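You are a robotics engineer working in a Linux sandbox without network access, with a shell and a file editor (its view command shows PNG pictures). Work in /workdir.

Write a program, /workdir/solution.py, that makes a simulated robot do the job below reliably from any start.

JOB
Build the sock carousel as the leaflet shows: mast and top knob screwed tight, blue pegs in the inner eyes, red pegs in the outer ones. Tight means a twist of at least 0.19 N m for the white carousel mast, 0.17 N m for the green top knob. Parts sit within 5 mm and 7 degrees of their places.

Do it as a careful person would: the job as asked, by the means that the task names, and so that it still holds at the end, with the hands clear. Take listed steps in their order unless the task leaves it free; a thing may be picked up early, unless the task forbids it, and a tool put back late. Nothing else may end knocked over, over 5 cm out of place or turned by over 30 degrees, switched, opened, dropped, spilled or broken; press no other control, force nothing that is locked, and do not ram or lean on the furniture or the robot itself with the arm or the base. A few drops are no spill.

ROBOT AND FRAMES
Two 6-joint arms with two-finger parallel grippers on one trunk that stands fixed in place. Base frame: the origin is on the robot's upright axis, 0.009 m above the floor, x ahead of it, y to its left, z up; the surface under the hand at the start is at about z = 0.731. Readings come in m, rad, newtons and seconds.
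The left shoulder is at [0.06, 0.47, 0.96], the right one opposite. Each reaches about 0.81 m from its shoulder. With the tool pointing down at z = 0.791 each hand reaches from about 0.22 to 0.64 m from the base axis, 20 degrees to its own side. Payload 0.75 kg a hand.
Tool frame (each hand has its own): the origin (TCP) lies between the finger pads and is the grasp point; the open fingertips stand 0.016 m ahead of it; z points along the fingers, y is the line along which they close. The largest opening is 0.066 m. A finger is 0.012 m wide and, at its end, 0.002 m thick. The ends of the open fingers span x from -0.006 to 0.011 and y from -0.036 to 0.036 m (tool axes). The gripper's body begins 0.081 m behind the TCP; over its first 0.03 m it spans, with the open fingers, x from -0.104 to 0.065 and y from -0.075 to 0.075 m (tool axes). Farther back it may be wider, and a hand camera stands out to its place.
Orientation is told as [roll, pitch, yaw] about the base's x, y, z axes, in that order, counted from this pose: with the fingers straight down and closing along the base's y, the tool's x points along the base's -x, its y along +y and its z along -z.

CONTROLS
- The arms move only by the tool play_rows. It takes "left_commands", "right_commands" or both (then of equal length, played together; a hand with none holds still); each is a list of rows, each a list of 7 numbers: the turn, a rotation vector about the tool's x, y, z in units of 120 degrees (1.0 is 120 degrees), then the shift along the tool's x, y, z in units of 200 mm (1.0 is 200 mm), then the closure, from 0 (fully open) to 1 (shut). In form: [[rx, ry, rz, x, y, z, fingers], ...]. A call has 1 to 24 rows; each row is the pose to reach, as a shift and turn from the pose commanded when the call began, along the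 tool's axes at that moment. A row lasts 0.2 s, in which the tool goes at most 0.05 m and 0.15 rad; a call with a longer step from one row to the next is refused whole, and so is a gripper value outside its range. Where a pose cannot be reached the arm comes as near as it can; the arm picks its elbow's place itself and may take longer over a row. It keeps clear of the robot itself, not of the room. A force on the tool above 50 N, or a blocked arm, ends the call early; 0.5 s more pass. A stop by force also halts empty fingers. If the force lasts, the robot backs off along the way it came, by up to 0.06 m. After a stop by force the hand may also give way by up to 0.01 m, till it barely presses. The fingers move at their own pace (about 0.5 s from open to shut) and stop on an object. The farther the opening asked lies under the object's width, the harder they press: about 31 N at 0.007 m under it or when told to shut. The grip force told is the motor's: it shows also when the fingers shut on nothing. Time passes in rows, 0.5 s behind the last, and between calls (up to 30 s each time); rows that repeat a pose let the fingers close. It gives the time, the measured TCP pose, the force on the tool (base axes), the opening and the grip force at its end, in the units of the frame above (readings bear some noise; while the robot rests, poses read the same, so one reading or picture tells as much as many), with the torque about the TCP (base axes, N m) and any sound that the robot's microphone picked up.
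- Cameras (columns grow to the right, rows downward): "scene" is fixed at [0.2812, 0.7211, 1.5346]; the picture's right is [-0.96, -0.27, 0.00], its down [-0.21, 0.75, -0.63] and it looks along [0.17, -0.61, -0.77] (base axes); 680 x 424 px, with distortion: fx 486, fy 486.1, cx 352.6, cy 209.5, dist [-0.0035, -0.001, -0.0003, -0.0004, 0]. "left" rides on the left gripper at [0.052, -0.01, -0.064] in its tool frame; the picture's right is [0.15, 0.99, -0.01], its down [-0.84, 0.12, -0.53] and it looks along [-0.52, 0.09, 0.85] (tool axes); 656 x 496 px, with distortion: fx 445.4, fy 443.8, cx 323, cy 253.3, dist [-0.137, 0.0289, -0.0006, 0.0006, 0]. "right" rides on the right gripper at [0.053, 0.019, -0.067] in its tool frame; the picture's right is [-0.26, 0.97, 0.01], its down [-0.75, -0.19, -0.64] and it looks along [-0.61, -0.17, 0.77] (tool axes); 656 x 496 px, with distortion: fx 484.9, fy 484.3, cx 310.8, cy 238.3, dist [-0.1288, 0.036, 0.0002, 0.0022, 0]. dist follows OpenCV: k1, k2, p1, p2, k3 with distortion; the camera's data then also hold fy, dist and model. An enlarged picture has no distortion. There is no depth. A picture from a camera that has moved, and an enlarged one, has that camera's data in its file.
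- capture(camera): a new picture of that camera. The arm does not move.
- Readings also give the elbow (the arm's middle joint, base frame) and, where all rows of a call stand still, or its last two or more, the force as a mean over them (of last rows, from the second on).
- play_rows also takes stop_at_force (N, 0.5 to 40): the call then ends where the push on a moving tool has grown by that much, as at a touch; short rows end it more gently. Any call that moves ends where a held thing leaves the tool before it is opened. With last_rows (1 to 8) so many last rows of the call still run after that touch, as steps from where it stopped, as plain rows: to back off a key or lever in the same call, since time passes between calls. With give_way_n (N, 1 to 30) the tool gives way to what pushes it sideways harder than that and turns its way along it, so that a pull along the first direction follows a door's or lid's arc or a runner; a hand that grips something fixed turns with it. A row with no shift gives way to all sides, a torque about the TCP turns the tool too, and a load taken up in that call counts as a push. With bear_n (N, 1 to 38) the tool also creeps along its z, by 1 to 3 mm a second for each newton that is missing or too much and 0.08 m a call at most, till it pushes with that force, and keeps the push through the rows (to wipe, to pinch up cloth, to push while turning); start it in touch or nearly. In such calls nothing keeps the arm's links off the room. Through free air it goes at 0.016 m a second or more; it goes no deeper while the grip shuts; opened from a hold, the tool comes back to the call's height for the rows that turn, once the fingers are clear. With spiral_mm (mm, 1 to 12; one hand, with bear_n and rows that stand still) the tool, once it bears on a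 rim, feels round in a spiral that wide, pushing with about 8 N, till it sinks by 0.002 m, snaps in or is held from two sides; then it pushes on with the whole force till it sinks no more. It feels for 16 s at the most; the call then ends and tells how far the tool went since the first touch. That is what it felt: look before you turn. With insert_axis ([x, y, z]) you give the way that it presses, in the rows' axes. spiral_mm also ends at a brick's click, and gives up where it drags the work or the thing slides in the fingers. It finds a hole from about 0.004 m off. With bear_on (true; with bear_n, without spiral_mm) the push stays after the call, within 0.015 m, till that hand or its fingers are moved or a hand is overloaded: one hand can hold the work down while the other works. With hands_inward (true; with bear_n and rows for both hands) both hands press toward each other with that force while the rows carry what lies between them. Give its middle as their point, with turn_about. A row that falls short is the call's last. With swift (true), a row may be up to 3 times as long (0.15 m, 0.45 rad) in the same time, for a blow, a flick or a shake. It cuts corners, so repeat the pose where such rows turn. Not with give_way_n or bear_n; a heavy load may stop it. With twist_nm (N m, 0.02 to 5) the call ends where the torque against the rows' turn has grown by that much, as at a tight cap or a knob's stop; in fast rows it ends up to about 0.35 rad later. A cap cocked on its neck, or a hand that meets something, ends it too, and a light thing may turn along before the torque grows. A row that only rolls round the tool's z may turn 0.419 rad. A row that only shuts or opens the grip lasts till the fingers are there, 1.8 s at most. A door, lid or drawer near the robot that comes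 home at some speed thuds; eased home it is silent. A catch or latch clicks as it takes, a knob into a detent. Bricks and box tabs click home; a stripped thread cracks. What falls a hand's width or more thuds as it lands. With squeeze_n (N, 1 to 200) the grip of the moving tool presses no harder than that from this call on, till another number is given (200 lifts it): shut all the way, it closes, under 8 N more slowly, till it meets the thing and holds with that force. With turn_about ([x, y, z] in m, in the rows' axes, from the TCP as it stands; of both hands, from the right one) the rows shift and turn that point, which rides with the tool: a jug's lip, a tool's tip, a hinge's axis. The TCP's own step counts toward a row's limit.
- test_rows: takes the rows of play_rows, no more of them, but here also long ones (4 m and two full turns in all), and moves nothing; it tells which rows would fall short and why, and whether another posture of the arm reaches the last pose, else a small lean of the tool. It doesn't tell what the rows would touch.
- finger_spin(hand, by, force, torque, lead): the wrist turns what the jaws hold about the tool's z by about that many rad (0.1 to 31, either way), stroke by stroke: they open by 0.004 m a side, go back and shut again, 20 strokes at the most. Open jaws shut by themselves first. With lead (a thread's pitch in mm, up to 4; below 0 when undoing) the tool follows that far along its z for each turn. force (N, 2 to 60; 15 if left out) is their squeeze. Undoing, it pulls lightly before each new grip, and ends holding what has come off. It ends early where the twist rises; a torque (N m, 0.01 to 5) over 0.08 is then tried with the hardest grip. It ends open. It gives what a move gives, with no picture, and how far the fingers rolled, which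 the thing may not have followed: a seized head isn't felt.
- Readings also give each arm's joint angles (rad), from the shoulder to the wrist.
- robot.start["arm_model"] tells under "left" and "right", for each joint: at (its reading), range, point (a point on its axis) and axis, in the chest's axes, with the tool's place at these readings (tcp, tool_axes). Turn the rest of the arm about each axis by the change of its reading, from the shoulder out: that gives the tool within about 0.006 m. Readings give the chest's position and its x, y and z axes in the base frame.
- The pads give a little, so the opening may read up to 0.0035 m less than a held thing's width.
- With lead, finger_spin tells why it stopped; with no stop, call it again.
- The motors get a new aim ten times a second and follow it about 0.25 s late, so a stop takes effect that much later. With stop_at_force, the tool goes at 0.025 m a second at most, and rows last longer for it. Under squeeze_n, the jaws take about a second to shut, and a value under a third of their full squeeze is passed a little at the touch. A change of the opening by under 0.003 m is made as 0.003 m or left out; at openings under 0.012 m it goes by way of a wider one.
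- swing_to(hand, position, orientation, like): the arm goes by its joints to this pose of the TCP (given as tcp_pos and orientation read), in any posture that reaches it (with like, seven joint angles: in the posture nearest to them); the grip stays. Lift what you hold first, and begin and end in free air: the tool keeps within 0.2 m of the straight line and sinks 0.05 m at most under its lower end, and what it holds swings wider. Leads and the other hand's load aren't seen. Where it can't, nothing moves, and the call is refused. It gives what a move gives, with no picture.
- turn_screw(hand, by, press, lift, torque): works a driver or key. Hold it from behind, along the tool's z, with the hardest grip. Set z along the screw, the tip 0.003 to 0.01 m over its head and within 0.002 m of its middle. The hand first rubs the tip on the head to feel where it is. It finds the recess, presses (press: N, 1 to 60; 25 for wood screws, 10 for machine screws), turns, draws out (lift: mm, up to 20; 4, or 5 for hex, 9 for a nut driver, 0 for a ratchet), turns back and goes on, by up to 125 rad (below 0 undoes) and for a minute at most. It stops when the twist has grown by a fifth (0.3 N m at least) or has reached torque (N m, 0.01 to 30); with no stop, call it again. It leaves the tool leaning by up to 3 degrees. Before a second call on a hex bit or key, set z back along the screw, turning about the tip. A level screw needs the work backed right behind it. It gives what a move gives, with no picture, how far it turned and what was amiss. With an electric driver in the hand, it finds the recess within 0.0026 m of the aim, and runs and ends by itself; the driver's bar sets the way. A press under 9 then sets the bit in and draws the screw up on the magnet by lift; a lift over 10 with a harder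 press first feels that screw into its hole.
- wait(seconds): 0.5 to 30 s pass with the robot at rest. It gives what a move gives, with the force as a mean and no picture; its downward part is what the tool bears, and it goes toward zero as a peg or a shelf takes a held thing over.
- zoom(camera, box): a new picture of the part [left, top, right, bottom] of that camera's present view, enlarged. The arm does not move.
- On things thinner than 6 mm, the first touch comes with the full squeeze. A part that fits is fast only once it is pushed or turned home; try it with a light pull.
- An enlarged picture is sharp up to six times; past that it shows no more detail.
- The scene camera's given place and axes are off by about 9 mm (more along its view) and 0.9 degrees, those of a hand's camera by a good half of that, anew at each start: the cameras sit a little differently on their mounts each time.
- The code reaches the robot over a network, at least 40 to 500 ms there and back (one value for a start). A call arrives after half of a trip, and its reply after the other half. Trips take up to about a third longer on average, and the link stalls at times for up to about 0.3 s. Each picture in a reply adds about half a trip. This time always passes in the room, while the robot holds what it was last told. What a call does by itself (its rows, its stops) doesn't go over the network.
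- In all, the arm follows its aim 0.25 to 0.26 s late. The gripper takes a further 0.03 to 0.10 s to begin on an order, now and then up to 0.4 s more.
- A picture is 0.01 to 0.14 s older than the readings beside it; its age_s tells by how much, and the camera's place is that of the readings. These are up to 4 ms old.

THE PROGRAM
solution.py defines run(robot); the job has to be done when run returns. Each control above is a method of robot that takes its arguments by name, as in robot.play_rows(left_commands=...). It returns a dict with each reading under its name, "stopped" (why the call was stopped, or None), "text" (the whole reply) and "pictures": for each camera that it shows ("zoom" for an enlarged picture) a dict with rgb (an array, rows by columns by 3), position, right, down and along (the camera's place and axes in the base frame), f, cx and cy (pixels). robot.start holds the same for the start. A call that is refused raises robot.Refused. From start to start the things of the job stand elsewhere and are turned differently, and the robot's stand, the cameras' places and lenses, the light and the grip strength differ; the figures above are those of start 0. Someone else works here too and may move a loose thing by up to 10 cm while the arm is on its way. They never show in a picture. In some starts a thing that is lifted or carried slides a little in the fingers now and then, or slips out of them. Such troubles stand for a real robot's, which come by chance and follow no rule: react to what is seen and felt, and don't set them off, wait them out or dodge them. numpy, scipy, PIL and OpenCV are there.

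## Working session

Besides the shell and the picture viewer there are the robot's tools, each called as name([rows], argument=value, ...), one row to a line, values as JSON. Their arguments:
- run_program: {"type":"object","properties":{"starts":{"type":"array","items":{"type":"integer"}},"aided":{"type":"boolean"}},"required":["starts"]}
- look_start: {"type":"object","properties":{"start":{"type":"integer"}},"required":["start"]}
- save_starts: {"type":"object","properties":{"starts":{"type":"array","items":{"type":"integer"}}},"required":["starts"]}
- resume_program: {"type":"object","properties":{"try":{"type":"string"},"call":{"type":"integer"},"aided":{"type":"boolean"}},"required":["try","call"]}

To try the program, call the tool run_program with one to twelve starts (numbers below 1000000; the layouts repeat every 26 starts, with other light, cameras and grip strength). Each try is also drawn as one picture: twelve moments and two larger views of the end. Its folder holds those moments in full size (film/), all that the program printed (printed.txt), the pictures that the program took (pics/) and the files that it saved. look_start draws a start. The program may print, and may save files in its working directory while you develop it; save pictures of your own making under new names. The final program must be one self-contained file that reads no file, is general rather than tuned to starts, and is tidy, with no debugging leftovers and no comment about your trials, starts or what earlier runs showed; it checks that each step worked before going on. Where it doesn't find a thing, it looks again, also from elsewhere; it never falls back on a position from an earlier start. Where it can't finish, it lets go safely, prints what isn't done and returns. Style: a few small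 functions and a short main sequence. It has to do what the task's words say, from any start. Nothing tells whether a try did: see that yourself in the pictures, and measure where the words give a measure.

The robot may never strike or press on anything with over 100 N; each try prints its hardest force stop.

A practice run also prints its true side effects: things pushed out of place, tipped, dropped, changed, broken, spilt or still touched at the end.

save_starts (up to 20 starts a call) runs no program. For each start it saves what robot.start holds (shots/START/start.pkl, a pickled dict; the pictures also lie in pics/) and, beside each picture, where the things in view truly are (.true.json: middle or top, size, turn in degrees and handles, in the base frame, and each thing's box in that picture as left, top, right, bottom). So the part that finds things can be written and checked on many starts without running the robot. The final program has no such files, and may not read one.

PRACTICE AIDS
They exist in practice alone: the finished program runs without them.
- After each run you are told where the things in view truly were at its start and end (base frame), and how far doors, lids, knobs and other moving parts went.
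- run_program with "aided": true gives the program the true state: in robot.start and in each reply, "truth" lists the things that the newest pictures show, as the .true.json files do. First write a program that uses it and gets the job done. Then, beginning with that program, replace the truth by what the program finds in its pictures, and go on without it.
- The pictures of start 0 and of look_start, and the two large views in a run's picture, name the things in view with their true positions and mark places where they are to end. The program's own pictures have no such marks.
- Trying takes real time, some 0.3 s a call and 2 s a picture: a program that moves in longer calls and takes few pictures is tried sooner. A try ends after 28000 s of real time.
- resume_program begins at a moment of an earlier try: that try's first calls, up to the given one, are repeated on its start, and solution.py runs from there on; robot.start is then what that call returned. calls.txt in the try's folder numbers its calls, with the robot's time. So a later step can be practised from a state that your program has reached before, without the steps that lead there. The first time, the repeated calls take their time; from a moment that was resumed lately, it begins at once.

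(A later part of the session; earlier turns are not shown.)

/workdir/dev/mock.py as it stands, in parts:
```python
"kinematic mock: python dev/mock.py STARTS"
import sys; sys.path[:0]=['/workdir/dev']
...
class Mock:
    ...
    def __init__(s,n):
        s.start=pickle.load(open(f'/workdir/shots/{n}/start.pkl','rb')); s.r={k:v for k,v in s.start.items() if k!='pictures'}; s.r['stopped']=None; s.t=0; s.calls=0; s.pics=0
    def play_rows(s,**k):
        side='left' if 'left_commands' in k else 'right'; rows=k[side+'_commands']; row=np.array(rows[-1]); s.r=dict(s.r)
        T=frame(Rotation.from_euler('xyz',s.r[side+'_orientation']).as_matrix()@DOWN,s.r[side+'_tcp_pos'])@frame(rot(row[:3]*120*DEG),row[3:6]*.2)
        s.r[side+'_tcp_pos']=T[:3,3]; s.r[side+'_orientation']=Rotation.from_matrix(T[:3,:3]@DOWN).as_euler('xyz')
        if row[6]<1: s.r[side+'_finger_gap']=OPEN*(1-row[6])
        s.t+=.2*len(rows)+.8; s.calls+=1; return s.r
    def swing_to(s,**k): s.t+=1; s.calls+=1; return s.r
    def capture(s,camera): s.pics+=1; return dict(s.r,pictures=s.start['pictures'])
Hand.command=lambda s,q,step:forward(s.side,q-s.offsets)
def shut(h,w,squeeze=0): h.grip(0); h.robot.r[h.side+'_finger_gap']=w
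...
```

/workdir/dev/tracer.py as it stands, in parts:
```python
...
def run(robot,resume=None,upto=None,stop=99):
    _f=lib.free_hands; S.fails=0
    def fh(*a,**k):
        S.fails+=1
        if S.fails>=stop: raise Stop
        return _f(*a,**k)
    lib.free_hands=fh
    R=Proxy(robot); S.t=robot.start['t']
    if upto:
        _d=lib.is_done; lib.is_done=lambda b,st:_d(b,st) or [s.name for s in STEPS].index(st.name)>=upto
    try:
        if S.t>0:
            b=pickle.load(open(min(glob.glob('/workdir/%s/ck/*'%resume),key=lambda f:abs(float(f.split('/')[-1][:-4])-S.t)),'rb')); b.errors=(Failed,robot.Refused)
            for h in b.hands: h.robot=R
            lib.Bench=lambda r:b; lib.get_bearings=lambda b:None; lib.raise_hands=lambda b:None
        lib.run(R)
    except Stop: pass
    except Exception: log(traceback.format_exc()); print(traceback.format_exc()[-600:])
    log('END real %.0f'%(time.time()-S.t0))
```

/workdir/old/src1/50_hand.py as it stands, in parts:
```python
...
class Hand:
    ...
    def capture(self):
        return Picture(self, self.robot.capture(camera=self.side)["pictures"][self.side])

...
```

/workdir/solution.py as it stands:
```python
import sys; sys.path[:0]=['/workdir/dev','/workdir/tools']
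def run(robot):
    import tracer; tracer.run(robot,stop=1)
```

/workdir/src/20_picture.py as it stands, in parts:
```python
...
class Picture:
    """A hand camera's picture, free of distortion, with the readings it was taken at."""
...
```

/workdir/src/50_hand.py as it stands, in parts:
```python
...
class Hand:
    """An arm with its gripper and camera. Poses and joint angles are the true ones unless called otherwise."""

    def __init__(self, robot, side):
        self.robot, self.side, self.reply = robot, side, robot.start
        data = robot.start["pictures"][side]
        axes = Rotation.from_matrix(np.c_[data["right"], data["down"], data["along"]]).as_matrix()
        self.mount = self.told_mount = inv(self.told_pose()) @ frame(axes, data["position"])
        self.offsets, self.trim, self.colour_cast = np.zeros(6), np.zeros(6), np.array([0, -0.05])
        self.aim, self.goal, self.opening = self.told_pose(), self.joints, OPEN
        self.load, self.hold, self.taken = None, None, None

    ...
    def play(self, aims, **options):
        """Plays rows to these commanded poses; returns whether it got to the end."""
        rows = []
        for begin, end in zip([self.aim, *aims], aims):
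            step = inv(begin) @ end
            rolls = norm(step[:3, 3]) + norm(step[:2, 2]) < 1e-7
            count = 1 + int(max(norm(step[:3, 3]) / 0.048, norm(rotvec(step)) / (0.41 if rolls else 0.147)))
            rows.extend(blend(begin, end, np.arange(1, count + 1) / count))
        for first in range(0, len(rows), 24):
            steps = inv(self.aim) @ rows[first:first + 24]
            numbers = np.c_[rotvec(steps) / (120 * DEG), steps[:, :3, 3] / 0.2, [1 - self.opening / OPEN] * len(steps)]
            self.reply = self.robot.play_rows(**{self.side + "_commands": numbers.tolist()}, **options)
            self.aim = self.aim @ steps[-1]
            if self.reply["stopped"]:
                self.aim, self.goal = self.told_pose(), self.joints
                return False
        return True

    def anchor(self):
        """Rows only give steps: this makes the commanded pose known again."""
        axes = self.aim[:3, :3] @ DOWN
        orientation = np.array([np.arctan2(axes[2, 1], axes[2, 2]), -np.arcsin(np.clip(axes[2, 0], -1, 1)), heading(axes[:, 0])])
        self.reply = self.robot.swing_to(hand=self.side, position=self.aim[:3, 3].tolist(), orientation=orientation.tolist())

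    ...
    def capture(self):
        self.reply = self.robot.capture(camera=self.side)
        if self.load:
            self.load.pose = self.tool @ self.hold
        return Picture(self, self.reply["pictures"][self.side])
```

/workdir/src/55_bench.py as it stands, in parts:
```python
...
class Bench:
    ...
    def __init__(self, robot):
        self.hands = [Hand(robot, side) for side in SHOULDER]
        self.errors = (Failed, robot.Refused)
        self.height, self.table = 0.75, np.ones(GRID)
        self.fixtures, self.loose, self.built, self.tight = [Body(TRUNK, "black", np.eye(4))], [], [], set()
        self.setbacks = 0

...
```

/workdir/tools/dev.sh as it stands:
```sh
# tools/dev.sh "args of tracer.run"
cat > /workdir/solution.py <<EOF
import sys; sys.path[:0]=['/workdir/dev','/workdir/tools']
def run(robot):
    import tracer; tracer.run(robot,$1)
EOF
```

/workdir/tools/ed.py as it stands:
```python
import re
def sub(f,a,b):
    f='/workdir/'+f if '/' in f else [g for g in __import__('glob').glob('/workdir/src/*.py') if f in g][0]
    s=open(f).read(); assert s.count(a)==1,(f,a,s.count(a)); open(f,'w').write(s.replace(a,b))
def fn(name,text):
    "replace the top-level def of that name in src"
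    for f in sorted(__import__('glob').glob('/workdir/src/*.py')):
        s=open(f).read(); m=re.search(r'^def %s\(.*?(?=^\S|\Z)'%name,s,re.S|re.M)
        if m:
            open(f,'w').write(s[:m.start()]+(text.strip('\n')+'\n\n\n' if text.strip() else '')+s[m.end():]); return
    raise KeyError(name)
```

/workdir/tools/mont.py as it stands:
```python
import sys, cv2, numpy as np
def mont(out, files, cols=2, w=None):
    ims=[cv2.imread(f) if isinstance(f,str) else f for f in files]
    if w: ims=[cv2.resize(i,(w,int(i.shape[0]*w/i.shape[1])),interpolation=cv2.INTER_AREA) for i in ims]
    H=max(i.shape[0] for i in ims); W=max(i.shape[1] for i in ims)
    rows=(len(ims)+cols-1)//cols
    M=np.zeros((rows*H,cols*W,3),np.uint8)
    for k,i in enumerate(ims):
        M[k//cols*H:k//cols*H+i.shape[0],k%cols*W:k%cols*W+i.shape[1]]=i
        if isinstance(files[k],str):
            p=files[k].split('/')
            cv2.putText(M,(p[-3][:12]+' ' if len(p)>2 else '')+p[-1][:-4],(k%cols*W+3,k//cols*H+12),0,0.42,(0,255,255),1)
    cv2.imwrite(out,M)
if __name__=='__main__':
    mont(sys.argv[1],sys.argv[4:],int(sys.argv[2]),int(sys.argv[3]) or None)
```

```bash
cd /workdir && python - <<'EOF'
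import sys; sys.path.insert(0,'/workdir/tools')
from ed import *
sub('50_','''        self.reply = self.robot.capture(camera=self.side)
''','')
sub('50_','Picture(self, self.reply["pictures"][self.side])','Picture(self, self.robot.capture(camera=self.side)["pictures"][self.side])')
sub('50_','''    def __init__(self, robot, side):
        self.robot, self.side, self.reply = robot, side, robot.start''','''    def __init__(self, robot, side, last_reply):
        self.robot, self.side, self.reply = robot, side, last_reply''')
sub('50_','self.reply = self.robot.play_rows(**{self.side + "_commands": numbers.tolist()}, **options)','self.reply.update(self.robot.play_rows(**{self.side + "_commands": numbers.tolist()}, **options))')
sub('50_','self.reply = self.robot.swing_to(hand=self.side, position=self.aim[:3, 3].tolist(), orientation=orientation.tolist())','self.reply.update(self.robot.swing_to(hand=self.side, position=self.aim[:3, 3].tolist(), orientation=orientation.tolist()))')
sub('55_','''        self.hands = [Hand(robot, side) for side in SHOULDER]''','''        last_reply = dict(robot.start)
        self.hands = [Hand(robot, side, last_reply) for side in SHOULDER]''')
sub('dev/tracer.py',"for h in b.hands: h.robot=R","rep=dict(robot.start) if 'left_orientation' in robot.start else b.hands[0].reply\n            for h in b.hands: h.robot=R; h.reply=rep")
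sub('dev/mock.py',"return dict(s.r,pictures=s.start['pictures'])\n","return dict(pictures=s.start['pictures'])\n")
EOF
OMP_NUM_THREADS=1 python dev/mock.py 12
```

```text
12 (727 605) [look 5] (607 500) m:R75/1.8 c:L25/0.9 h:R10/0.5 a:L31/1.1 a:L25/1.6 SPIN45 a:L31/2.2 a:L25/1.7 k:L25/0.7 b:R10/0.4 b:R18/0.7 b:R10/0.7 b:R18/0.8 r:R10/0.4 r:R25/0.9 r:R31/1.0 r:R10/2.0 | sim 1607 calls 730 pics 237 cpu 34
```

run_program(starts=[1,2,12], aided=true)

```text
start 1: the program ran to its end; ended at 209 s after 123 calls; force stops 0; side effects: sc mast is still touched; picture: runs/022_start1/film.png
truly, at the start (base frame, m): weighted carousel foot middle [0.369, -0.124, 0.762], turned 76.0 degrees; black thrust collar middle [0.557, 0.052, 0.746], turned 157.0 degrees; green square hub middle [0.585, 0.169, 0.756], turned -139.0 degrees; white carousel arm middle [0.346, 0.183, 0.76], turned -103.0 degrees; blue swivel peg middle [0.287, -0.273, 0.784], turned 68.0 degrees; red swivel peg middle [0.25, -0.424, 0.784], turned 60.0 degrees; white carousel arm middle [0.403, 0.186, 0.756], turned 75.0 degrees; blue swivel peg middle [0.357, -0.397, 0.784], turned -118.0 degrees; red swivel peg middle [0.32, -0.455, 0.78], turned -53.0 degrees; white carousel arm middle [0.452, 0.159, 0.76], turned -103.0 degrees; blue swivel peg middle [0.37, -0.347, 0.784], turned 88.0 degrees; red swivel peg middle [0.275, -0.324, 0.784], turned -166.0 degrees; white carousel arm middle [0.508, 0.157, 0.757], turned 76.0 degrees; blue swivel peg middle [0.359, -0.282, 0.78], turned -143.0 degrees; red swivel peg middle [0.263, -0.374, 0.784], turned 81.0 degrees; white carousel mast middle [0.465, -0.458, 0.846], turned -69.0 degrees
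truly, at the end (base frame, m): weighted carousel foot middle [0.329, -0.059, 0.762], turned 78.0 degrees; green square hub middle [0.585, 0.169, 0.756], turned -139.0 degrees; white carousel arm middle [0.346, 0.183, 0.76], turned -103.0 degrees; blue swivel peg middle [0.287, -0.273, 0.784], turned 68.0 degrees; red swivel peg middle [0.25, -0.424, 0.784], turned 60.0 degrees; white carousel arm middle [0.403, 0.186, 0.756], turned 75.0 degrees; blue swivel peg middle [0.357, -0.397, 0.784], turned -118.0 degrees; red swivel peg middle [0.32, -0.455, 0.78], turned -53.0 degrees; white carousel arm middle [0.452, 0.159, 0.76], turned -103.0 degrees; blue swivel peg middle [0.37, -0.347, 0.784], turned 88.0 degrees; red swivel peg middle [0.275, -0.324, 0.784], turned -166.0 degrees; white carousel arm middle [0.508, 0.157, 0.757], turned 76.0 degrees; blue swivel peg middle [0.359, -0.282, 0.78], turned -143.0 degrees; red swivel peg middle [0.263, -0.374, 0.784], turned 81.0 degrees; white carousel mast middle [0.464, -0.458, 0.858], turned -69.0 degrees; green top knob middle [0.486, -0.333, 0.754], turned -64.0 degrees
Setback: the part slipped out of the fingers

start 2: the program ran to its end; ended at 546 s after 331 calls; force stops 0; side effects: sc bearing is still touched; picture: runs/022_start2/film.png
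truly, at the start (base frame, m): weighted carousel foot middle [0.595, 0.065, 0.771], turned -168.0 degrees; black thrust collar middle [0.584, 0.343, 0.756], turned 154.0 degrees; green square hub middle [0.568, 0.428, 0.766], turned 57.0 degrees; white carousel arm middle [0.373, 0.354, 0.766], turned 104.0 degrees; blue swivel peg middle [0.4, -0.128, 0.791], turned -88.0 degrees; red swivel peg middle [0.491, -0.125, 0.791], turned -88.0 degrees; white carousel arm middle [0.422, 0.345, 0.769], turned 98.0 degrees; blue swivel peg middle [0.402, -0.176, 0.791], turned -88.0 degrees; red swivel peg middle [0.492, -0.173, 0.791], turned -88.0 degrees; white carousel arm middle [0.463, 0.375, 0.769], turned -72.0 degrees; blue swivel peg middle [0.403, -0.224, 0.791], turned -88.0 degrees; red swivel peg middle [0.493, -0.221, 0.791], turned -88.0 degrees; white carousel arm middle [0.511, 0.391, 0.769], turned -72.0 degrees; blue swivel peg middle [0.404, -0.272, 0.791], turned -88.0 degrees; red swivel peg middle [0.494, -0.27, 0.791], turned -88.0 degrees; white carousel mast middle [0.575, -0.275, 0.849], turned -14.0 degrees
truly, at the end (base frame, m): weighted carousel foot middle [0.397, 0.082, 0.771], turned -165.0 degrees; black thrust collar middle [0.397, 0.082, 0.922], turned 126.0 degrees; green square hub middle [0.568, 0.428, 0.766], turned 57.0 degrees; white carousel arm middle [0.373, 0.354, 0.766], turned 104.0 degrees; blue swivel peg middle [0.4, -0.128, 0.791], turned -88.0 degrees; red swivel peg middle [0.491, -0.125, 0.791], turned -88.0 degrees; white carousel arm middle [0.422, 0.345, 0.769], turned 98.0 degrees; blue swivel peg middle [0.402, -0.176, 0.791], turned -88.0 degrees; red swivel peg middle [0.492, -0.173, 0.791], turned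 -88.0 degrees; white carousel arm middle [0.463, 0.375, 0.769], turned -72.0 degrees; blue swivel peg middle [0.403, -0.224, 0.791], turned -88.0 degrees; red swivel peg middle [0.493, -0.221, 0.791], turned -88.0 degrees; blue swivel peg middle [0.404, -0.272, 0.791], turned -88.0 degrees; red swivel peg middle [0.494, -0.27, 0.791], turned -88.0 degrees; white carousel mast middle [0.397, 0.082, 0.879], turned 94.0 degrees; green top knob middle [0.597, -0.149, 0.763], turned -88.0 degrees
Setback: the carousel is not where it was

start 12: the program ran to its end; ended at 510 s after 309 calls; force stops 0; side effects: sc bearing is still touched; picture: runs/022_start12/film.png
truly, at the start (base frame, m): weighted carousel foot middle [0.531, -0.085, 0.77], turned -93.0 degrees; black thrust collar middle [0.586, 0.129, 0.755], turned -1.0 degrees; green square hub middle [0.507, -0.264, 0.765], turned -59.0 degrees; white carousel arm middle [0.355, 0.231, 0.768], turned -95.0 degrees; blue swivel peg middle [0.424, -0.382, 0.79], turned 135.0 degrees; red swivel peg middle [0.417, -0.238, 0.79], turned -87.0 degrees; white carousel arm middle [0.405, 0.226, 0.768], turned -95.0 degrees; blue swivel peg middle [0.33, -0.29, 0.79], turned -87.0 degrees; red swivel peg middle [0.42, -0.286, 0.79], turned -87.0 degrees; white carousel arm middle [0.458, 0.236, 0.764], turned 85.0 degrees; blue swivel peg middle [0.422, -0.334, 0.79], turned -148.0 degrees; red swivel peg middle [0.332, -0.338, 0.79], turned 113.0 degrees; white carousel arm middle [0.506, 0.202, 0.768], turned -119.0 degrees; blue swivel peg middle [0.334, -0.386, 0.79], turned -102.0 degrees; red swivel peg middle [0.328, -0.242, 0.79], turned 5.0 degrees; white carousel mast middle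 [0.487, -0.451, 0.763], turned -109.0 degrees
truly, at the end (base frame, m): weighted carousel foot middle [0.351, -0.054, 0.77], turned -95.0 degrees; black thrust collar middle [0.349, -0.052, 0.998], turned -41.0 degrees; green square hub middle [0.507, -0.264, 0.765], turned -59.0 degrees; white carousel arm middle [0.355, 0.231, 0.768], turned -95.0 degrees; blue swivel peg middle [0.424, -0.382, 0.79], turned 135.0 degrees; red swivel peg middle [0.417, -0.238, 0.79], turned -87.0 degrees; white carousel arm middle [0.405, 0.226, 0.768], turned -95.0 degrees; blue swivel peg middle [0.33, -0.29, 0.79], turned -87.0 degrees; red swivel peg middle [0.42, -0.286, 0.79], turned -87.0 degrees; blue swivel peg middle [0.422, -0.334, 0.79], turned -148.0 degrees; red swivel peg middle [0.332, -0.338, 0.79], turned 113.0 degrees; blue swivel peg middle [0.334, -0.386, 0.79], turned -102.0 degrees; red swivel peg middle [0.328, -0.242, 0.79], turned 5.0 degrees; white carousel mast middle [0.351, -0.054, 0.877], turned -66.0 degrees; swivel peg tray middle [0.431, -0.309, 0.781], turned -87.0 degrees; carousel arm tray middle [0.474, 0.217, 0.761], turned -95.0 degrees
Setback: the carousel is not where it was
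```

```bash
cd /workdir; tail -14 runs/022_start1/log.txt | cut -c1-200; echo; tail -n +12 runs/022_start2/log.txt | cut -c1-170
```

```text
  85  164.9   fit FOOT 0.99 (0.2 0.3 0.2) <-0.0 0.0 0.4> err(0.4 1.5 0.6)
  85  164.9   fit FOOT 0.99 (-0.0 -0.0 0.1) <-0.0 0.1 0.0> err(0.4 1.5 0.7)
  91  170.3  approach -> F[-7.  -7.5  4. ] T[-0.18  0.16 -0.01] gap 47.0
  92  171.3  shut_on -> w 34.5 F[-6.7 -6.9  3.2] T[-0.32 -0.09 -0.03] gap 33.8
 106  186.4  fit FOOT 1.00 (-2.0 -3.9 -0.3) <-0.0 0.0 -0.0> err(-0.2 0.3 0.4)
 106  186.4  fit FOOT 1.00 (-0.0 -0.0 0.1) <-0.0 0.1 -0.0> err(-0.2 0.2 0.4)
 106  186.4  approach MAST right cost 0.0 at (467.2 -456.4 896.1) tilt 10 q[ 0.04  0.19  1.91 -0.01  0.88  0.05]
 110  196.9   fit MAST 1.00 (0.4 0.4 -0.2) <-0.0 0.1 -0.4> err(1.0 1.9 -1.8)
 112  198.5   fit MAST 1.00 (0.2 -0.2 -0.1) <-0.1 -0.2 -0.0> err(1.1 1.8 -1.9)
 120  205.3  approach -> F[-2.6  0.3 -6.4] T[-0.12 -0.3  -0.01] gap 48.8
 121  206.8  shut_on -> w 36.7 F[ 4.8  1.  -0.7] T[-0.04 -0.2   0.02] gap 35.8
 122  208.8  NOTE play_rows stopped in row 5 (right hand): the held thing left the tool; the commanded pose is now the measured one stopped in row 5 (right hand): the held thing left the tool; the com
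 123  208.8  FAILED in advance the part slipped out of the fingers
 123  208.8 END real 303

 115  204.2  fit FOOT 0.99 (6.0 -2.1 -0.5) <0.0 -0.0 0.2> err(3.4 -0.3 1.4)
 115  204.2  fit FOOT 1.00 (-0.2 -0.1 0.0) <0.2 -0.1 -0.0> err(3.2 -0.5 1.4)
 115  204.2  approach MAST right cost 0.6 at (572.1 -277.4 896.7) tilt 31 q[ 0.27  0.46  1.58  0.43  0.66 -0.8 ]
 120  215.1   fit MAST 0.99 (0.6 -1.0 1.2) <-0.2 0.5 0.0> err(0.6 -1.0 0.2)
 122  217.0   fit MAST 0.92 (-0.4 -0.2 0.1) <-0.1 0.1 0.1> err(0.3 -1.2 0.3)
 127  221.7  approach -> F[-12.3  -4.3   0.8] T[-0.06  0.17  0.07] gap 46.0
 128  222.7  shut_on -> w 34.1 F[-9.  -2.1  1.5] T[-0.08  0.    0.06] gap 32.6
 130  225.1  fit MAST 0.87 (-0.5 -0.3 0.1) <0.1 0.4 -1.6> err(-0.2 -0.3 0.3)
 130  225.1  put_on 
 133  235.3   line_up right cost 0.1 at (397.2 73.6 932.2) tilt 31 q[ 1.01  0.71  1.02  0.04  0.87 -0.09] nudge(0.0 0.0 0.0)
 142  252.2    fit MAST 0.95 (0.1 -0.0 -0.0) <-0.1 -0.0 1.3> err(3.7 0.9 0.3)
 142  252.2    fit MAST/3p 0.74 (-1.6 -1.5 0.1) <0.3 -0.7 -1.4> err(1.7 -0.8 0.4)
 142  252.2    fit FOOT/3p 0.87 (-1.0 -0.5 0.5) <0.0 -0.0 0.4> err(2.4 -0.9 1.9)
 142  252.2    fit FOOT/3p 0.86 (-0.0 -0.0 -0.0) <0.1 -0.0 -0.0> err(2.4 -0.9 1.9)
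 157  281.2    fit MAST 0.98 (1.7 1.6 -0.2) <-0.2 0.5 1.4> err(3.9 1.0 0.9)
 157  281.2    fit MAST/3p 0.65 (-1.6 -2.0 0.1) <-0.6 -0.5 0.3> err(2.0 -0.7 1.0)
 157  281.2    fit FOOT/3p 0.91 (0.2 -0.2 0.3) <0.0 -0.0 -0.1> err(2.6 -1.1 2.1)
 157  281.2    fit FOOT/3p 0.90 (0.0 -0.0 0.0) <0.1 -0.0 -0.0> err(2.6 -1.1 2.1)
 162  286.1   line_up -> off(0.1 -0.4 10.2)
 163  287.3   lower -> left -0.5 off(-1.1 0.2 -0.5) <-0.2 -0.2 0.5> F[2.3 4.3 5.2] T[-0.35  0.1   0.05] gap 32.6
 172  302.2    fit MAST 0.96 (1.4 1.4 -0.0) <0.0 0.6 1.6> err(3.8 0.8 1.3)
 172  302.2    fit MAST/3p 0.68 (-0.4 -1.2 -0.5) <-1.1 0.0 1.7> err(3.4 0.2 0.7)
 172  302.2    fit FOOT/3p 0.90 (-0.8 0.1 0.0) <0.0 -0.0 0.4> err(2.8 -1.0 2.1)
 172  302.2    fit FOOT/3p 0.90 (-0.0 0.0 0.0) <0.1 -0.1 0.0> err(2.8 -1.0 2.2)
 172  302.2   has_entered -> True
 186  326.5   fit FOOT/3p 0.95 (0.5 2.3 0.9) <0.0 0.0 0.1> err(3.3 1.3 3.0)
 186  326.5   fit FOOT/3p 0.93 (0.0 -0.0 0.1) <0.0 0.0 -0.0> err(3.3 1.3 3.0)
 186  326.5   fit MAST/3p 0.84 (-0.9 1.9 -0.3) <1.1 -0.5 0.4> err(3.7 1.8 1.0)
 186  326.5 advance CKPT white mast real 441
 186  326.5  screw_tight 
 186  326.5   best_stand -> (398.3 78.3 751.0) -> (396.0 78.0 750.0) gain 0.04
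 186  326.5   approach MAST left cost 0.0 at (398.3 78.3 934.2) tilt 0 q[-0.86  0.61  1.09  0.    1.44 -2.7 ]
 192  341.3    fit FOOTx2 0.84 (-1.1 -2.6 -0.9) <0.0 -0.0 -0.5> err(2.2 -1.3 2.1)
 192  341.3    fit MAST 1.00 (-0.4 -0.4 -0.9) <0.2 -0.1 -0.1> err(1.8 -0.8 0.8)
 194  343.2    fit FOOTx2 0.83 (-0.1 0.2 -0.4) <0.0 -0.0 0.6> err(2.2 -1.1 1.7)
 194  343.2    fit MAST 0.98 (-0.2 -0.5 -0.8) <0.2 -0.1 -0.0> err(1.9 -0.6 0.6)
 201  349.6   approach -> F[ 6.5 -9.6 -2. ] T[ 0.02 -0.04  0.01] gap 46.0
 206  353.6   fit FOOTx2 0.70 (-0.5 -0.1 -1.8) <0.0 -0.0 0.2> err(1.6 -1.2 -0.0)
 206  353.6   fit MAST 0.94 (0.1 -0.2 0.0) <0.2 -0.1 -0.1> err(1.6 -0.5 -0.3)
 214  361.3   shut_on -> w 34.1 F[ 6.4 -6.9  0.2] T[-0.24 -0.02 -0.01] gap 32.9
 217  373.9   run_down -> True roll 2.69 F[-2.7  5.3  5.4] T[-0.41 -0.19  0.03] gap 32.9
 222  380.6   fit FOOTx2 0.79 (1.9 3.3 0.8) <0.0 -0.0 0.3> err(1.5 -0.8 0.7)
 222  380.6   fit MAST 0.95 (0.0 -0.3 -0.5) <0.3 -0.1 -0.0> err(1.4 -1.3 -0.2)
 229  387.4   shut_on -> w 34.1 F[ 12.2 -14.9   4.4] T[0.32 0.06 0.03] gap 33.0
 232  398.5   run_down -> True roll 2.70 F[ 5.9 -6.8 10. ] T[-0.04 -0.04  0.01] gap 33.0
 237  405.1   fit FOOTx2 0.72 (0.1 0.2 -0.0) <0.0 -0.0 0.2> err(1.6 -0.7 0.7)
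 237  405.1   fit MAST 0.97 (0.0 -0.2 -0.3) <0.2 -0.1 -0.0> err(1.5 -1.0 -0.1)
 240  408.9   shut_on -> w 34.1 F[ 7.3 -8.7  0.1] T[-0.17  0.01  0.  ] gap 33.2
 243  421.5   run_down -> True roll 2.69 F[  8.8 -10.1  11.7] T[0.25 0.15 0.03] gap 33.2
 248  427.9   fit FOOTx2 0.78 (0.8 1.5 -0.1) <0.0 -0.0 0.3> err(2.4 -0.1 0.6)
 248  427.9   fit MAST 0.93 (-0.0 -0.2 -0.3) <0.2 -0.2 -0.0> err(2.3 -0.5 -0.2)
 254  434.1   shut_on -> w 34.1 F[ 6.  -6.1 -0.4] T[ 0.35  0.   -0.05] gap 33.0
 257  445.9   run_down -> True roll 2.70 F[  8.2 -11.7  10.8] T[0.19 0.   0.06] gap 33.0
 262  453.0   fit FOOTx2 0.69 (0.0 0.3 -0.2) <0.0 -0.0 0.1> err(1.5 -0.9 0.5)
 262  453.0   fit MAST 0.92 (0.0 -0.2 -0.2) <0.2 -0.2 -0.0> err(1.4 -1.2 -0.3)
 265  456.6   shut_on -> w 34.1 F[-3.   3.8  0.3] T[-0.04  0.04  0.02] gap 32.9
 267  461.3    NOTE play_rows stopped in row 15 (left hand): the torque grew by the amount asked; the commanded pose is now the measured one stopped in row 15 (left hand)
 267  461.3   run_down -> False roll -0.84 F[-3.5  4.1  0.1] T[-0.11 -0.14 -0.26] gap 32.9
 272  465.4   fit FOOTx2 0.73 (0.9 -0.4 -0.5) <0.0 -0.0 -0.3> err(3.4 -1.3 -0.1)
 272  465.4   fit MAST 0.98 (-0.2 -0.0 0.1) <0.3 -0.0 -0.2> err(3.1 -1.5 -1.0)
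 278  471.9   shut_on -> w 34.1 F[ 2.8 -3.6  0.5] T[0.05 0.14 0.01] gap 32.6
 284  478.9   pull_tight -> True roll -0.36 F[ 7.1 -9.9 24.9] T[ 0.24 -0.08  0.41] gap 32.6
 289  483.5   fit FOOTx2 0.86 (-0.4 0.5 1.0) <0.0 -0.0 0.4> err(3.0 -0.8 1.0)
 289  483.5   fit MAST 1.00 (-0.5 -0.3 -0.5) <0.2 -0.1 -0.1> err(2.5 -1.2 -0.5)
 289  483.5 advance CKPT black collar real 585
 289  483.5  approach COLLAR left cost 0.3 at (587.6 341.0 773.4) tilt 9 q[-0.24  0.8   1.32 -0.    0.87  0.02]
 293  492.9   fit COLLAR 0.59 (0.9 0.3 -1.1) <-0.1 -0.4 0.0> err(2.9 -1.3 1.4)
 295  494.7   fit COLLAR 0.55 (0.5 0.1 -0.4) <-0.0 -0.5 -0.1> err(3.4 -1.2 0.9)
 300  499.4  approach -> F[-14.2   4.1   3.4] T[ 0.04 -0.26 -0.04] gap 44.6
 301  500.4  shut_on -> w 32.0 F[-2.9  1.2  1.9] T[-0.08  0.03  0.07] gap 30.4
 303  502.8  fit COLLAR 0.75 (-0.3 -0.5 0.1) <-0.0 -0.2 -0.2> err(2.6 -0.9 1.0)
 303  502.8  put_on 
 306  511.1   line_up left cost 0.2 at (400.8 80.1 935.7) tilt 10 q[-0.86  0.48  1.31  0.02  1.18 -0.12] nudge(0.0 0.0 0.0)
 307  511.1    fit COLLAR 0.78 (-0.1 0.0 0.1) <-0.1 0.1 -0.3> err(2.5 -2.2 -1.1)
 307  511.1    fit FOOTx2 0.99 (-0.4 -0.6 0.4) <0.0 -0.0 0.8> err(2.6 -1.4 1.4)
 307  511.1    fit MAST 1.00 (0.0 0.1 0.0) <0.2 -0.1 -0.1> err(2.6 -1.4 -0.9)
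 312  515.1    fit COLLAR 0.79 (-0.0 0.0 0.0) <0.2 0.0 -0.3> err(2.9 -2.5 -0.8)
 312  515.1    fit FOOTx2 0.95 (0.1 -0.1 0.1) <0.0 -0.0 1.2> err(2.7 -1.5 1.5)
 312  515.1    fit MAST 1.00 (0.1 0.1 -0.0) <0.2 -0.1 -0.1> err(2.7 -1.5 -0.9)
 313  516.3   line_up -> off(-0.1 0.1 61.6)
 320  524.5   lower -> left 0.1 off(0.1 -0.0 0.1) <-0.1 0.2 0.2> F[ 4.3 -5.1  8.5] T[0.27 0.25 0.03] gap 30.4
 331  545.5    fit COLLAR 0.94 (0.0 -0.0 -0.0) <0.1 0.1 -0.4> err(3.0 -1.8 -0.9)
 331  545.5    fit COLLAR/3p 0.37 (-0.2 3.8 0.8) <-0.6 0.2 -0.0> err(2.8 2.0 -0.1)
 331  545.5    fit COLLAR/3p 0.51 (-0.8 -2.6 0.7) <-1.1 -0.2 0.0> err(2.0 -0.6 0.6)
 331  545.5    fit FOOTx2/3p 0.37 (0.4 0.3 0.1) <0.0 -0.0 -0.2> err(3.2 -1.1 1.5)
 331  545.5    fit MAST/3p 0.44 (-0.1 -0.1 0.0) <0.2 -0.1 0.0> err(3.0 -1.3 -0.8)
 331  545.5    fit FOOTx2/3p 0.37 (-0.0 0.0 0.0) <0.0 -0.0 -0.2> err(3.1 -1.1 1.6)
 331  545.5    fit MAST/3p 0.44 (-0.1 -0.1 0.0) <0.2 -0.1 0.0> err(3.0 -1.3 -0.7)
 331  545.5    fit FOOTx2/3p 0.37 (0.0 -0.0 0.0) <0.0 -0.0 -0.2> err(3.2 -1.1 1.6)
 331  545.5    fit MAST/3p 0.44 (-0.1 -0.1 0.0) <0.2 -0.1 0.0> err(3.0 -1.3 -0.7)
 331  545.5    FAILED in has_entered the carousel is not where it was
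 331  545.5 END real 659
```

```bash
cd /workdir && tail -n +12 runs/022_start12/log.txt | cut -c1-150 | grep -v "shut_on" | awk 'NR<34 || NR>52'; ls runs/022_start2/fits | tr '\n' ' '; python tools/mont.py view/a.png 4 400 runs/022_start2/fits/0157_{0,1,2}.jpg runs/022_start2/fits/0312_0.jpg runs/022_start2/fits/0331_{0,1,2}.jpg  $(ls runs/022_start12/fits/* | tail -1)
```

```text
 112  191.8  fit FOOT 1.00 (4.4 4.5 -0.4) <-0.0 -0.0 -0.1> err(-3.1 0.1 0.0)
 112  191.8  fit FOOT 1.00 (-0.0 0.0 -0.0) <-0.1 -0.0 -0.0> err(-3.1 0.1 0.0)
 112  191.8  inspect MAST(511.4 -462.7 762.1)
 130  227.1  inspect -> (511.1 -462.4 762.1)[-0.93  0.36  0.04]err(-4.8 -0.0 -0.2)
 130  227.1  approach MAST right cost 1.8 at (473.3 -447.6 773.9) tilt 13 q[ 0.1   0.46  2.01 -0.22  0.49 -2.49]
 133  233.9   fit MAST 0.92 (-0.3 0.3 0.0) <-0.3 -0.1 -0.0> err(-5.1 0.3 -0.3)
 135  235.4   fit MAST 0.84 (-0.0 -0.2 -0.2) <0.3 0.0 -0.0> err(-5.1 0.2 -0.4)
 139  239.1  approach -> F[ 1.7  0.4 -7.2] T[ 0.03  0.08 -0.04] gap 37.0
 142  242.5  fit MAST 0.76 (-0.8 1.1 -1.1) <0.6 0.3 -0.0> err(-5.3 0.6 0.5)
 142  242.5  put_on 
 145  253.1   line_up right cost 0.3 at (338.6 -47.8 890.2) tilt 75 q[ 1.36  0.91  1.21 -1.18  1.68  2.18] nudge(0.0 0.0 0.0)
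 155  268.7    fit MAST 0.96 (0.0 0.2 -0.1) <0.3 -0.1 -0.0> err(-3.7 0.8 -2.2)
 155  268.7    fit MAST/3p 0.83 (0.7 -0.4 2.7) <0.8 0.3 0.2> err(-2.8 -0.0 0.5)
 155  268.7    fit FOOT/3p 0.87 (-0.3 -0.1 2.2) <-0.0 0.0 0.4> err(-3.4 -0.0 2.3)
 155  268.7    fit FOOT/3p 0.88 (0.0 0.0 0.0) <-0.0 0.0 0.0> err(-3.4 0.0 2.3)
 170  292.8    fit MAST 0.97 (-0.6 0.4 -2.7) <-0.6 -0.3 -0.0> err(-3.2 0.8 -2.2)
 170  292.8    fit MAST/3p 0.79 (0.8 -0.2 2.7) <0.6 0.3 -0.8> err(-2.2 0.2 0.4)
 170  292.8    fit FOOT/3p 0.88 (0.3 0.2 0.2) <-0.0 0.0 0.0> err(-3.1 0.2 2.4)
 170  292.8    fit FOOT/3p 0.88 (0.0 -0.0 -0.0) <-0.0 0.0 0.0> err(-3.1 0.1 2.4)
 170  292.8   line_up -> off(-0.1 0.2 9.5)
 171  294.6   lower -> left -0.3 off(-0.6 0.2 -0.3) <-0.0 0.3 -0.1> F[-2.1 -3.4  3.5] T[-0.33 -0.07 -0.4 ] gap 23.6
 180  307.6    fit MAST 0.93 (-0.6 0.2 -2.6) <-0.4 -0.6 0.1> err(-3.1 0.9 -2.0)
 180  307.6    fit MAST/3p 0.84 (0.5 -0.2 2.4) <0.4 0.4 0.0> err(-2.3 0.5 0.4)
 180  307.6    fit FOOT/3p 0.87 (-0.5 0.1 -0.1) <-0.0 0.0 0.1> err(-2.6 0.2 2.3)
 180  307.6    fit FOOT/3p 0.88 (-0.0 -0.0 -0.0) <-0.0 0.0 -0.0> err(-2.6 0.2 2.3)
 180  307.6   has_entered -> True
 194  333.4   fit FOOT/3p 0.85 (0.4 -0.1 -2.3) <-0.0 -0.0 -0.0> err(-2.3 0.1 -0.0)
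 194  333.4   fit FOOT/3p 0.85 (-0.0 0.0 -0.0) <-0.0 -0.0 -0.0> err(-2.3 0.2 -0.1)
 194  333.4   fit MAST/3p 0.89 (-0.3 0.2 -2.5) <-0.3 0.1 -1.3> err(-2.6 0.6 -1.8)
 194  333.4 advance CKPT white mast real 437
 194  333.4  screw_tight 
 194  333.4   best_stand -> (348.7 -53.9 747.0) -> (351.0 -60.0 747.1) gain 0.10
 194  333.4   approach MAST right cost 0.0 at (348.7 -53.9 930.0) tilt 0 q[ 0.96  0.57  1.18  0.    1.4  -2.7 ]
 257  446.1   run_down -> True roll 2.70 F[4.1 4.5 7.7] T[0.12 0.07 0.01] gap 32.8
 262  452.6   fit FOOTx2 0.71 (0.0 -0.5 -0.6) <-0.0 -0.0 0.3> err(-2.5 0.4 0.6)
 262  452.6   fit MAST 0.96 (-0.6 0.0 -1.0) <-0.2 -0.1 0.0> err(-3.2 0.5 -2.3)
 268  460.4    NOTE play_rows stopped in row 7 (right hand): the torque grew by the amount asked; the commanded pose is now the measured one stopped i
 268  460.4   run_down -> False roll -1.84 F[2.9 4.1 3.3] T[-0.4   0.38 -0.12] gap 33.2
 273  465.1   fit FOOTx2 0.81 (-0.0 1.0 -0.8) <-0.0 -0.0 1.6> err(-2.6 1.4 -0.2)
 273  465.1   fit MAST 0.98 (0.0 -0.1 -0.1) <-0.1 -0.2 -0.0> err(-2.7 1.4 -1.3)
 280  473.1   pull_tight -> True roll -0.45 F[ 7.4  9.  24.2] T[-0.22  0.4   0.45] gap 32.4
 285  477.7   fit FOOTx2 0.69 (-0.2 -0.3 -0.5) <-0.0 -0.0 0.2> err(-2.8 1.2 -0.6)
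 285  477.7   fit MAST 1.00 (0.0 -0.0 0.0) <-0.1 -0.0 0.0> err(-2.7 1.2 -1.6)
 285  477.7 advance CKPT black collar real 575
 285  477.7  approach COLLAR left cost 0.7 at (581.6 128.7 768.6) tilt 25 q[-0.63  0.94  1.11  0.23  0.69 -0.52]
 290  489.6   fit COLLAR 0.64 (0.7 0.8 -0.2) <0.1 -0.1 0.2> err(-1.9 -0.1 -1.5)
 292  491.1   fit COLLAR 0.66 (-0.2 -0.1 0.1) <-0.1 -0.2 -0.1> err(-2.1 -0.1 -1.3)
 303  500.3  approach -> F[ 15.7 -11.2  -5.3] T[ 0.18  0.14 -0.05] gap 43.8
 306  503.6  fit COLLAR 0.94 (0.2 1.7 0.7) <0.4 0.3 -0.0> err(-1.9 0.0 -0.9)
 306  503.6  put_on 
 308  509.6   line_up left cost 0.3 at (347.4 -51.8 932.4) tilt 25 q[-1.08  0.59  1.19  0.05  0.92 -0.13] nudge(0.0 0.0 0.0)
 309  509.6    fit COLLAR 0.97 (-0.0 0.0 0.0) <0.1 0.0 -0.1> err(-1.7 0.4 0.7)
 309  509.6    fit FOOTx2 0.00 (0.0 0.0 0.0) <-0.0 0.0 -0.0> err(-2.8 1.2 -0.6)
 309  509.6    fit MAST 0.00 (0.0 0.0 0.0) <-0.0 0.0 -0.0> err(-2.8 1.2 -2.1)
 309  509.6    fit FOOTx2 0.00 (0.0 0.0 0.0) <-0.0 0.0 -0.0> err(-2.8 1.2 -0.6)
 309  509.6    fit MAST 0.00 (0.0 0.0 0.0) <-0.0 0.0 -0.0> err(-2.8 1.2 -2.1)
 309  509.6    fit FOOTx2 0.00 (0.0 0.0 0.0) <-0.0 0.0 -0.0> err(-2.8 1.2 -0.6)
 309  509.6    fit MAST 0.00 (0.0 0.0 0.0) <-0.0 0.0 -0.0> err(-2.8 1.2 -2.1)
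 309  509.6    FAILED in line_up the carousel is not where it was
 309  509.6 END real 611
0085_0.jpg 0087_0.jpg 0115_0.jpg 0120_0.jpg 0122_0.jpg 0130_0.jpg 0142_0.jpg 0142_1.jpg 0142_2.jpg 0157_0.jpg 0157_1.jpg 0157_2.jpg 0172_0.jpg 0172_1.jpg 0172_2.jpg 0186_0.jpg 0186_1.jpg 0186_2.jpg 0192_0.jpg 0194_0.jpg 0206_0.jpg 0222_0.jpg 0237_0.jpg 0248_0.jpg 0262_0.jpg 0272_0.jpg 0289_0.jpg 0293_0.jpg 0295_0.jpg 0303_0.jpg 0307_0.jpg 0312_0.jpg 0331_0.jpg 0331_1.jpg 0331_2.jpg 
```

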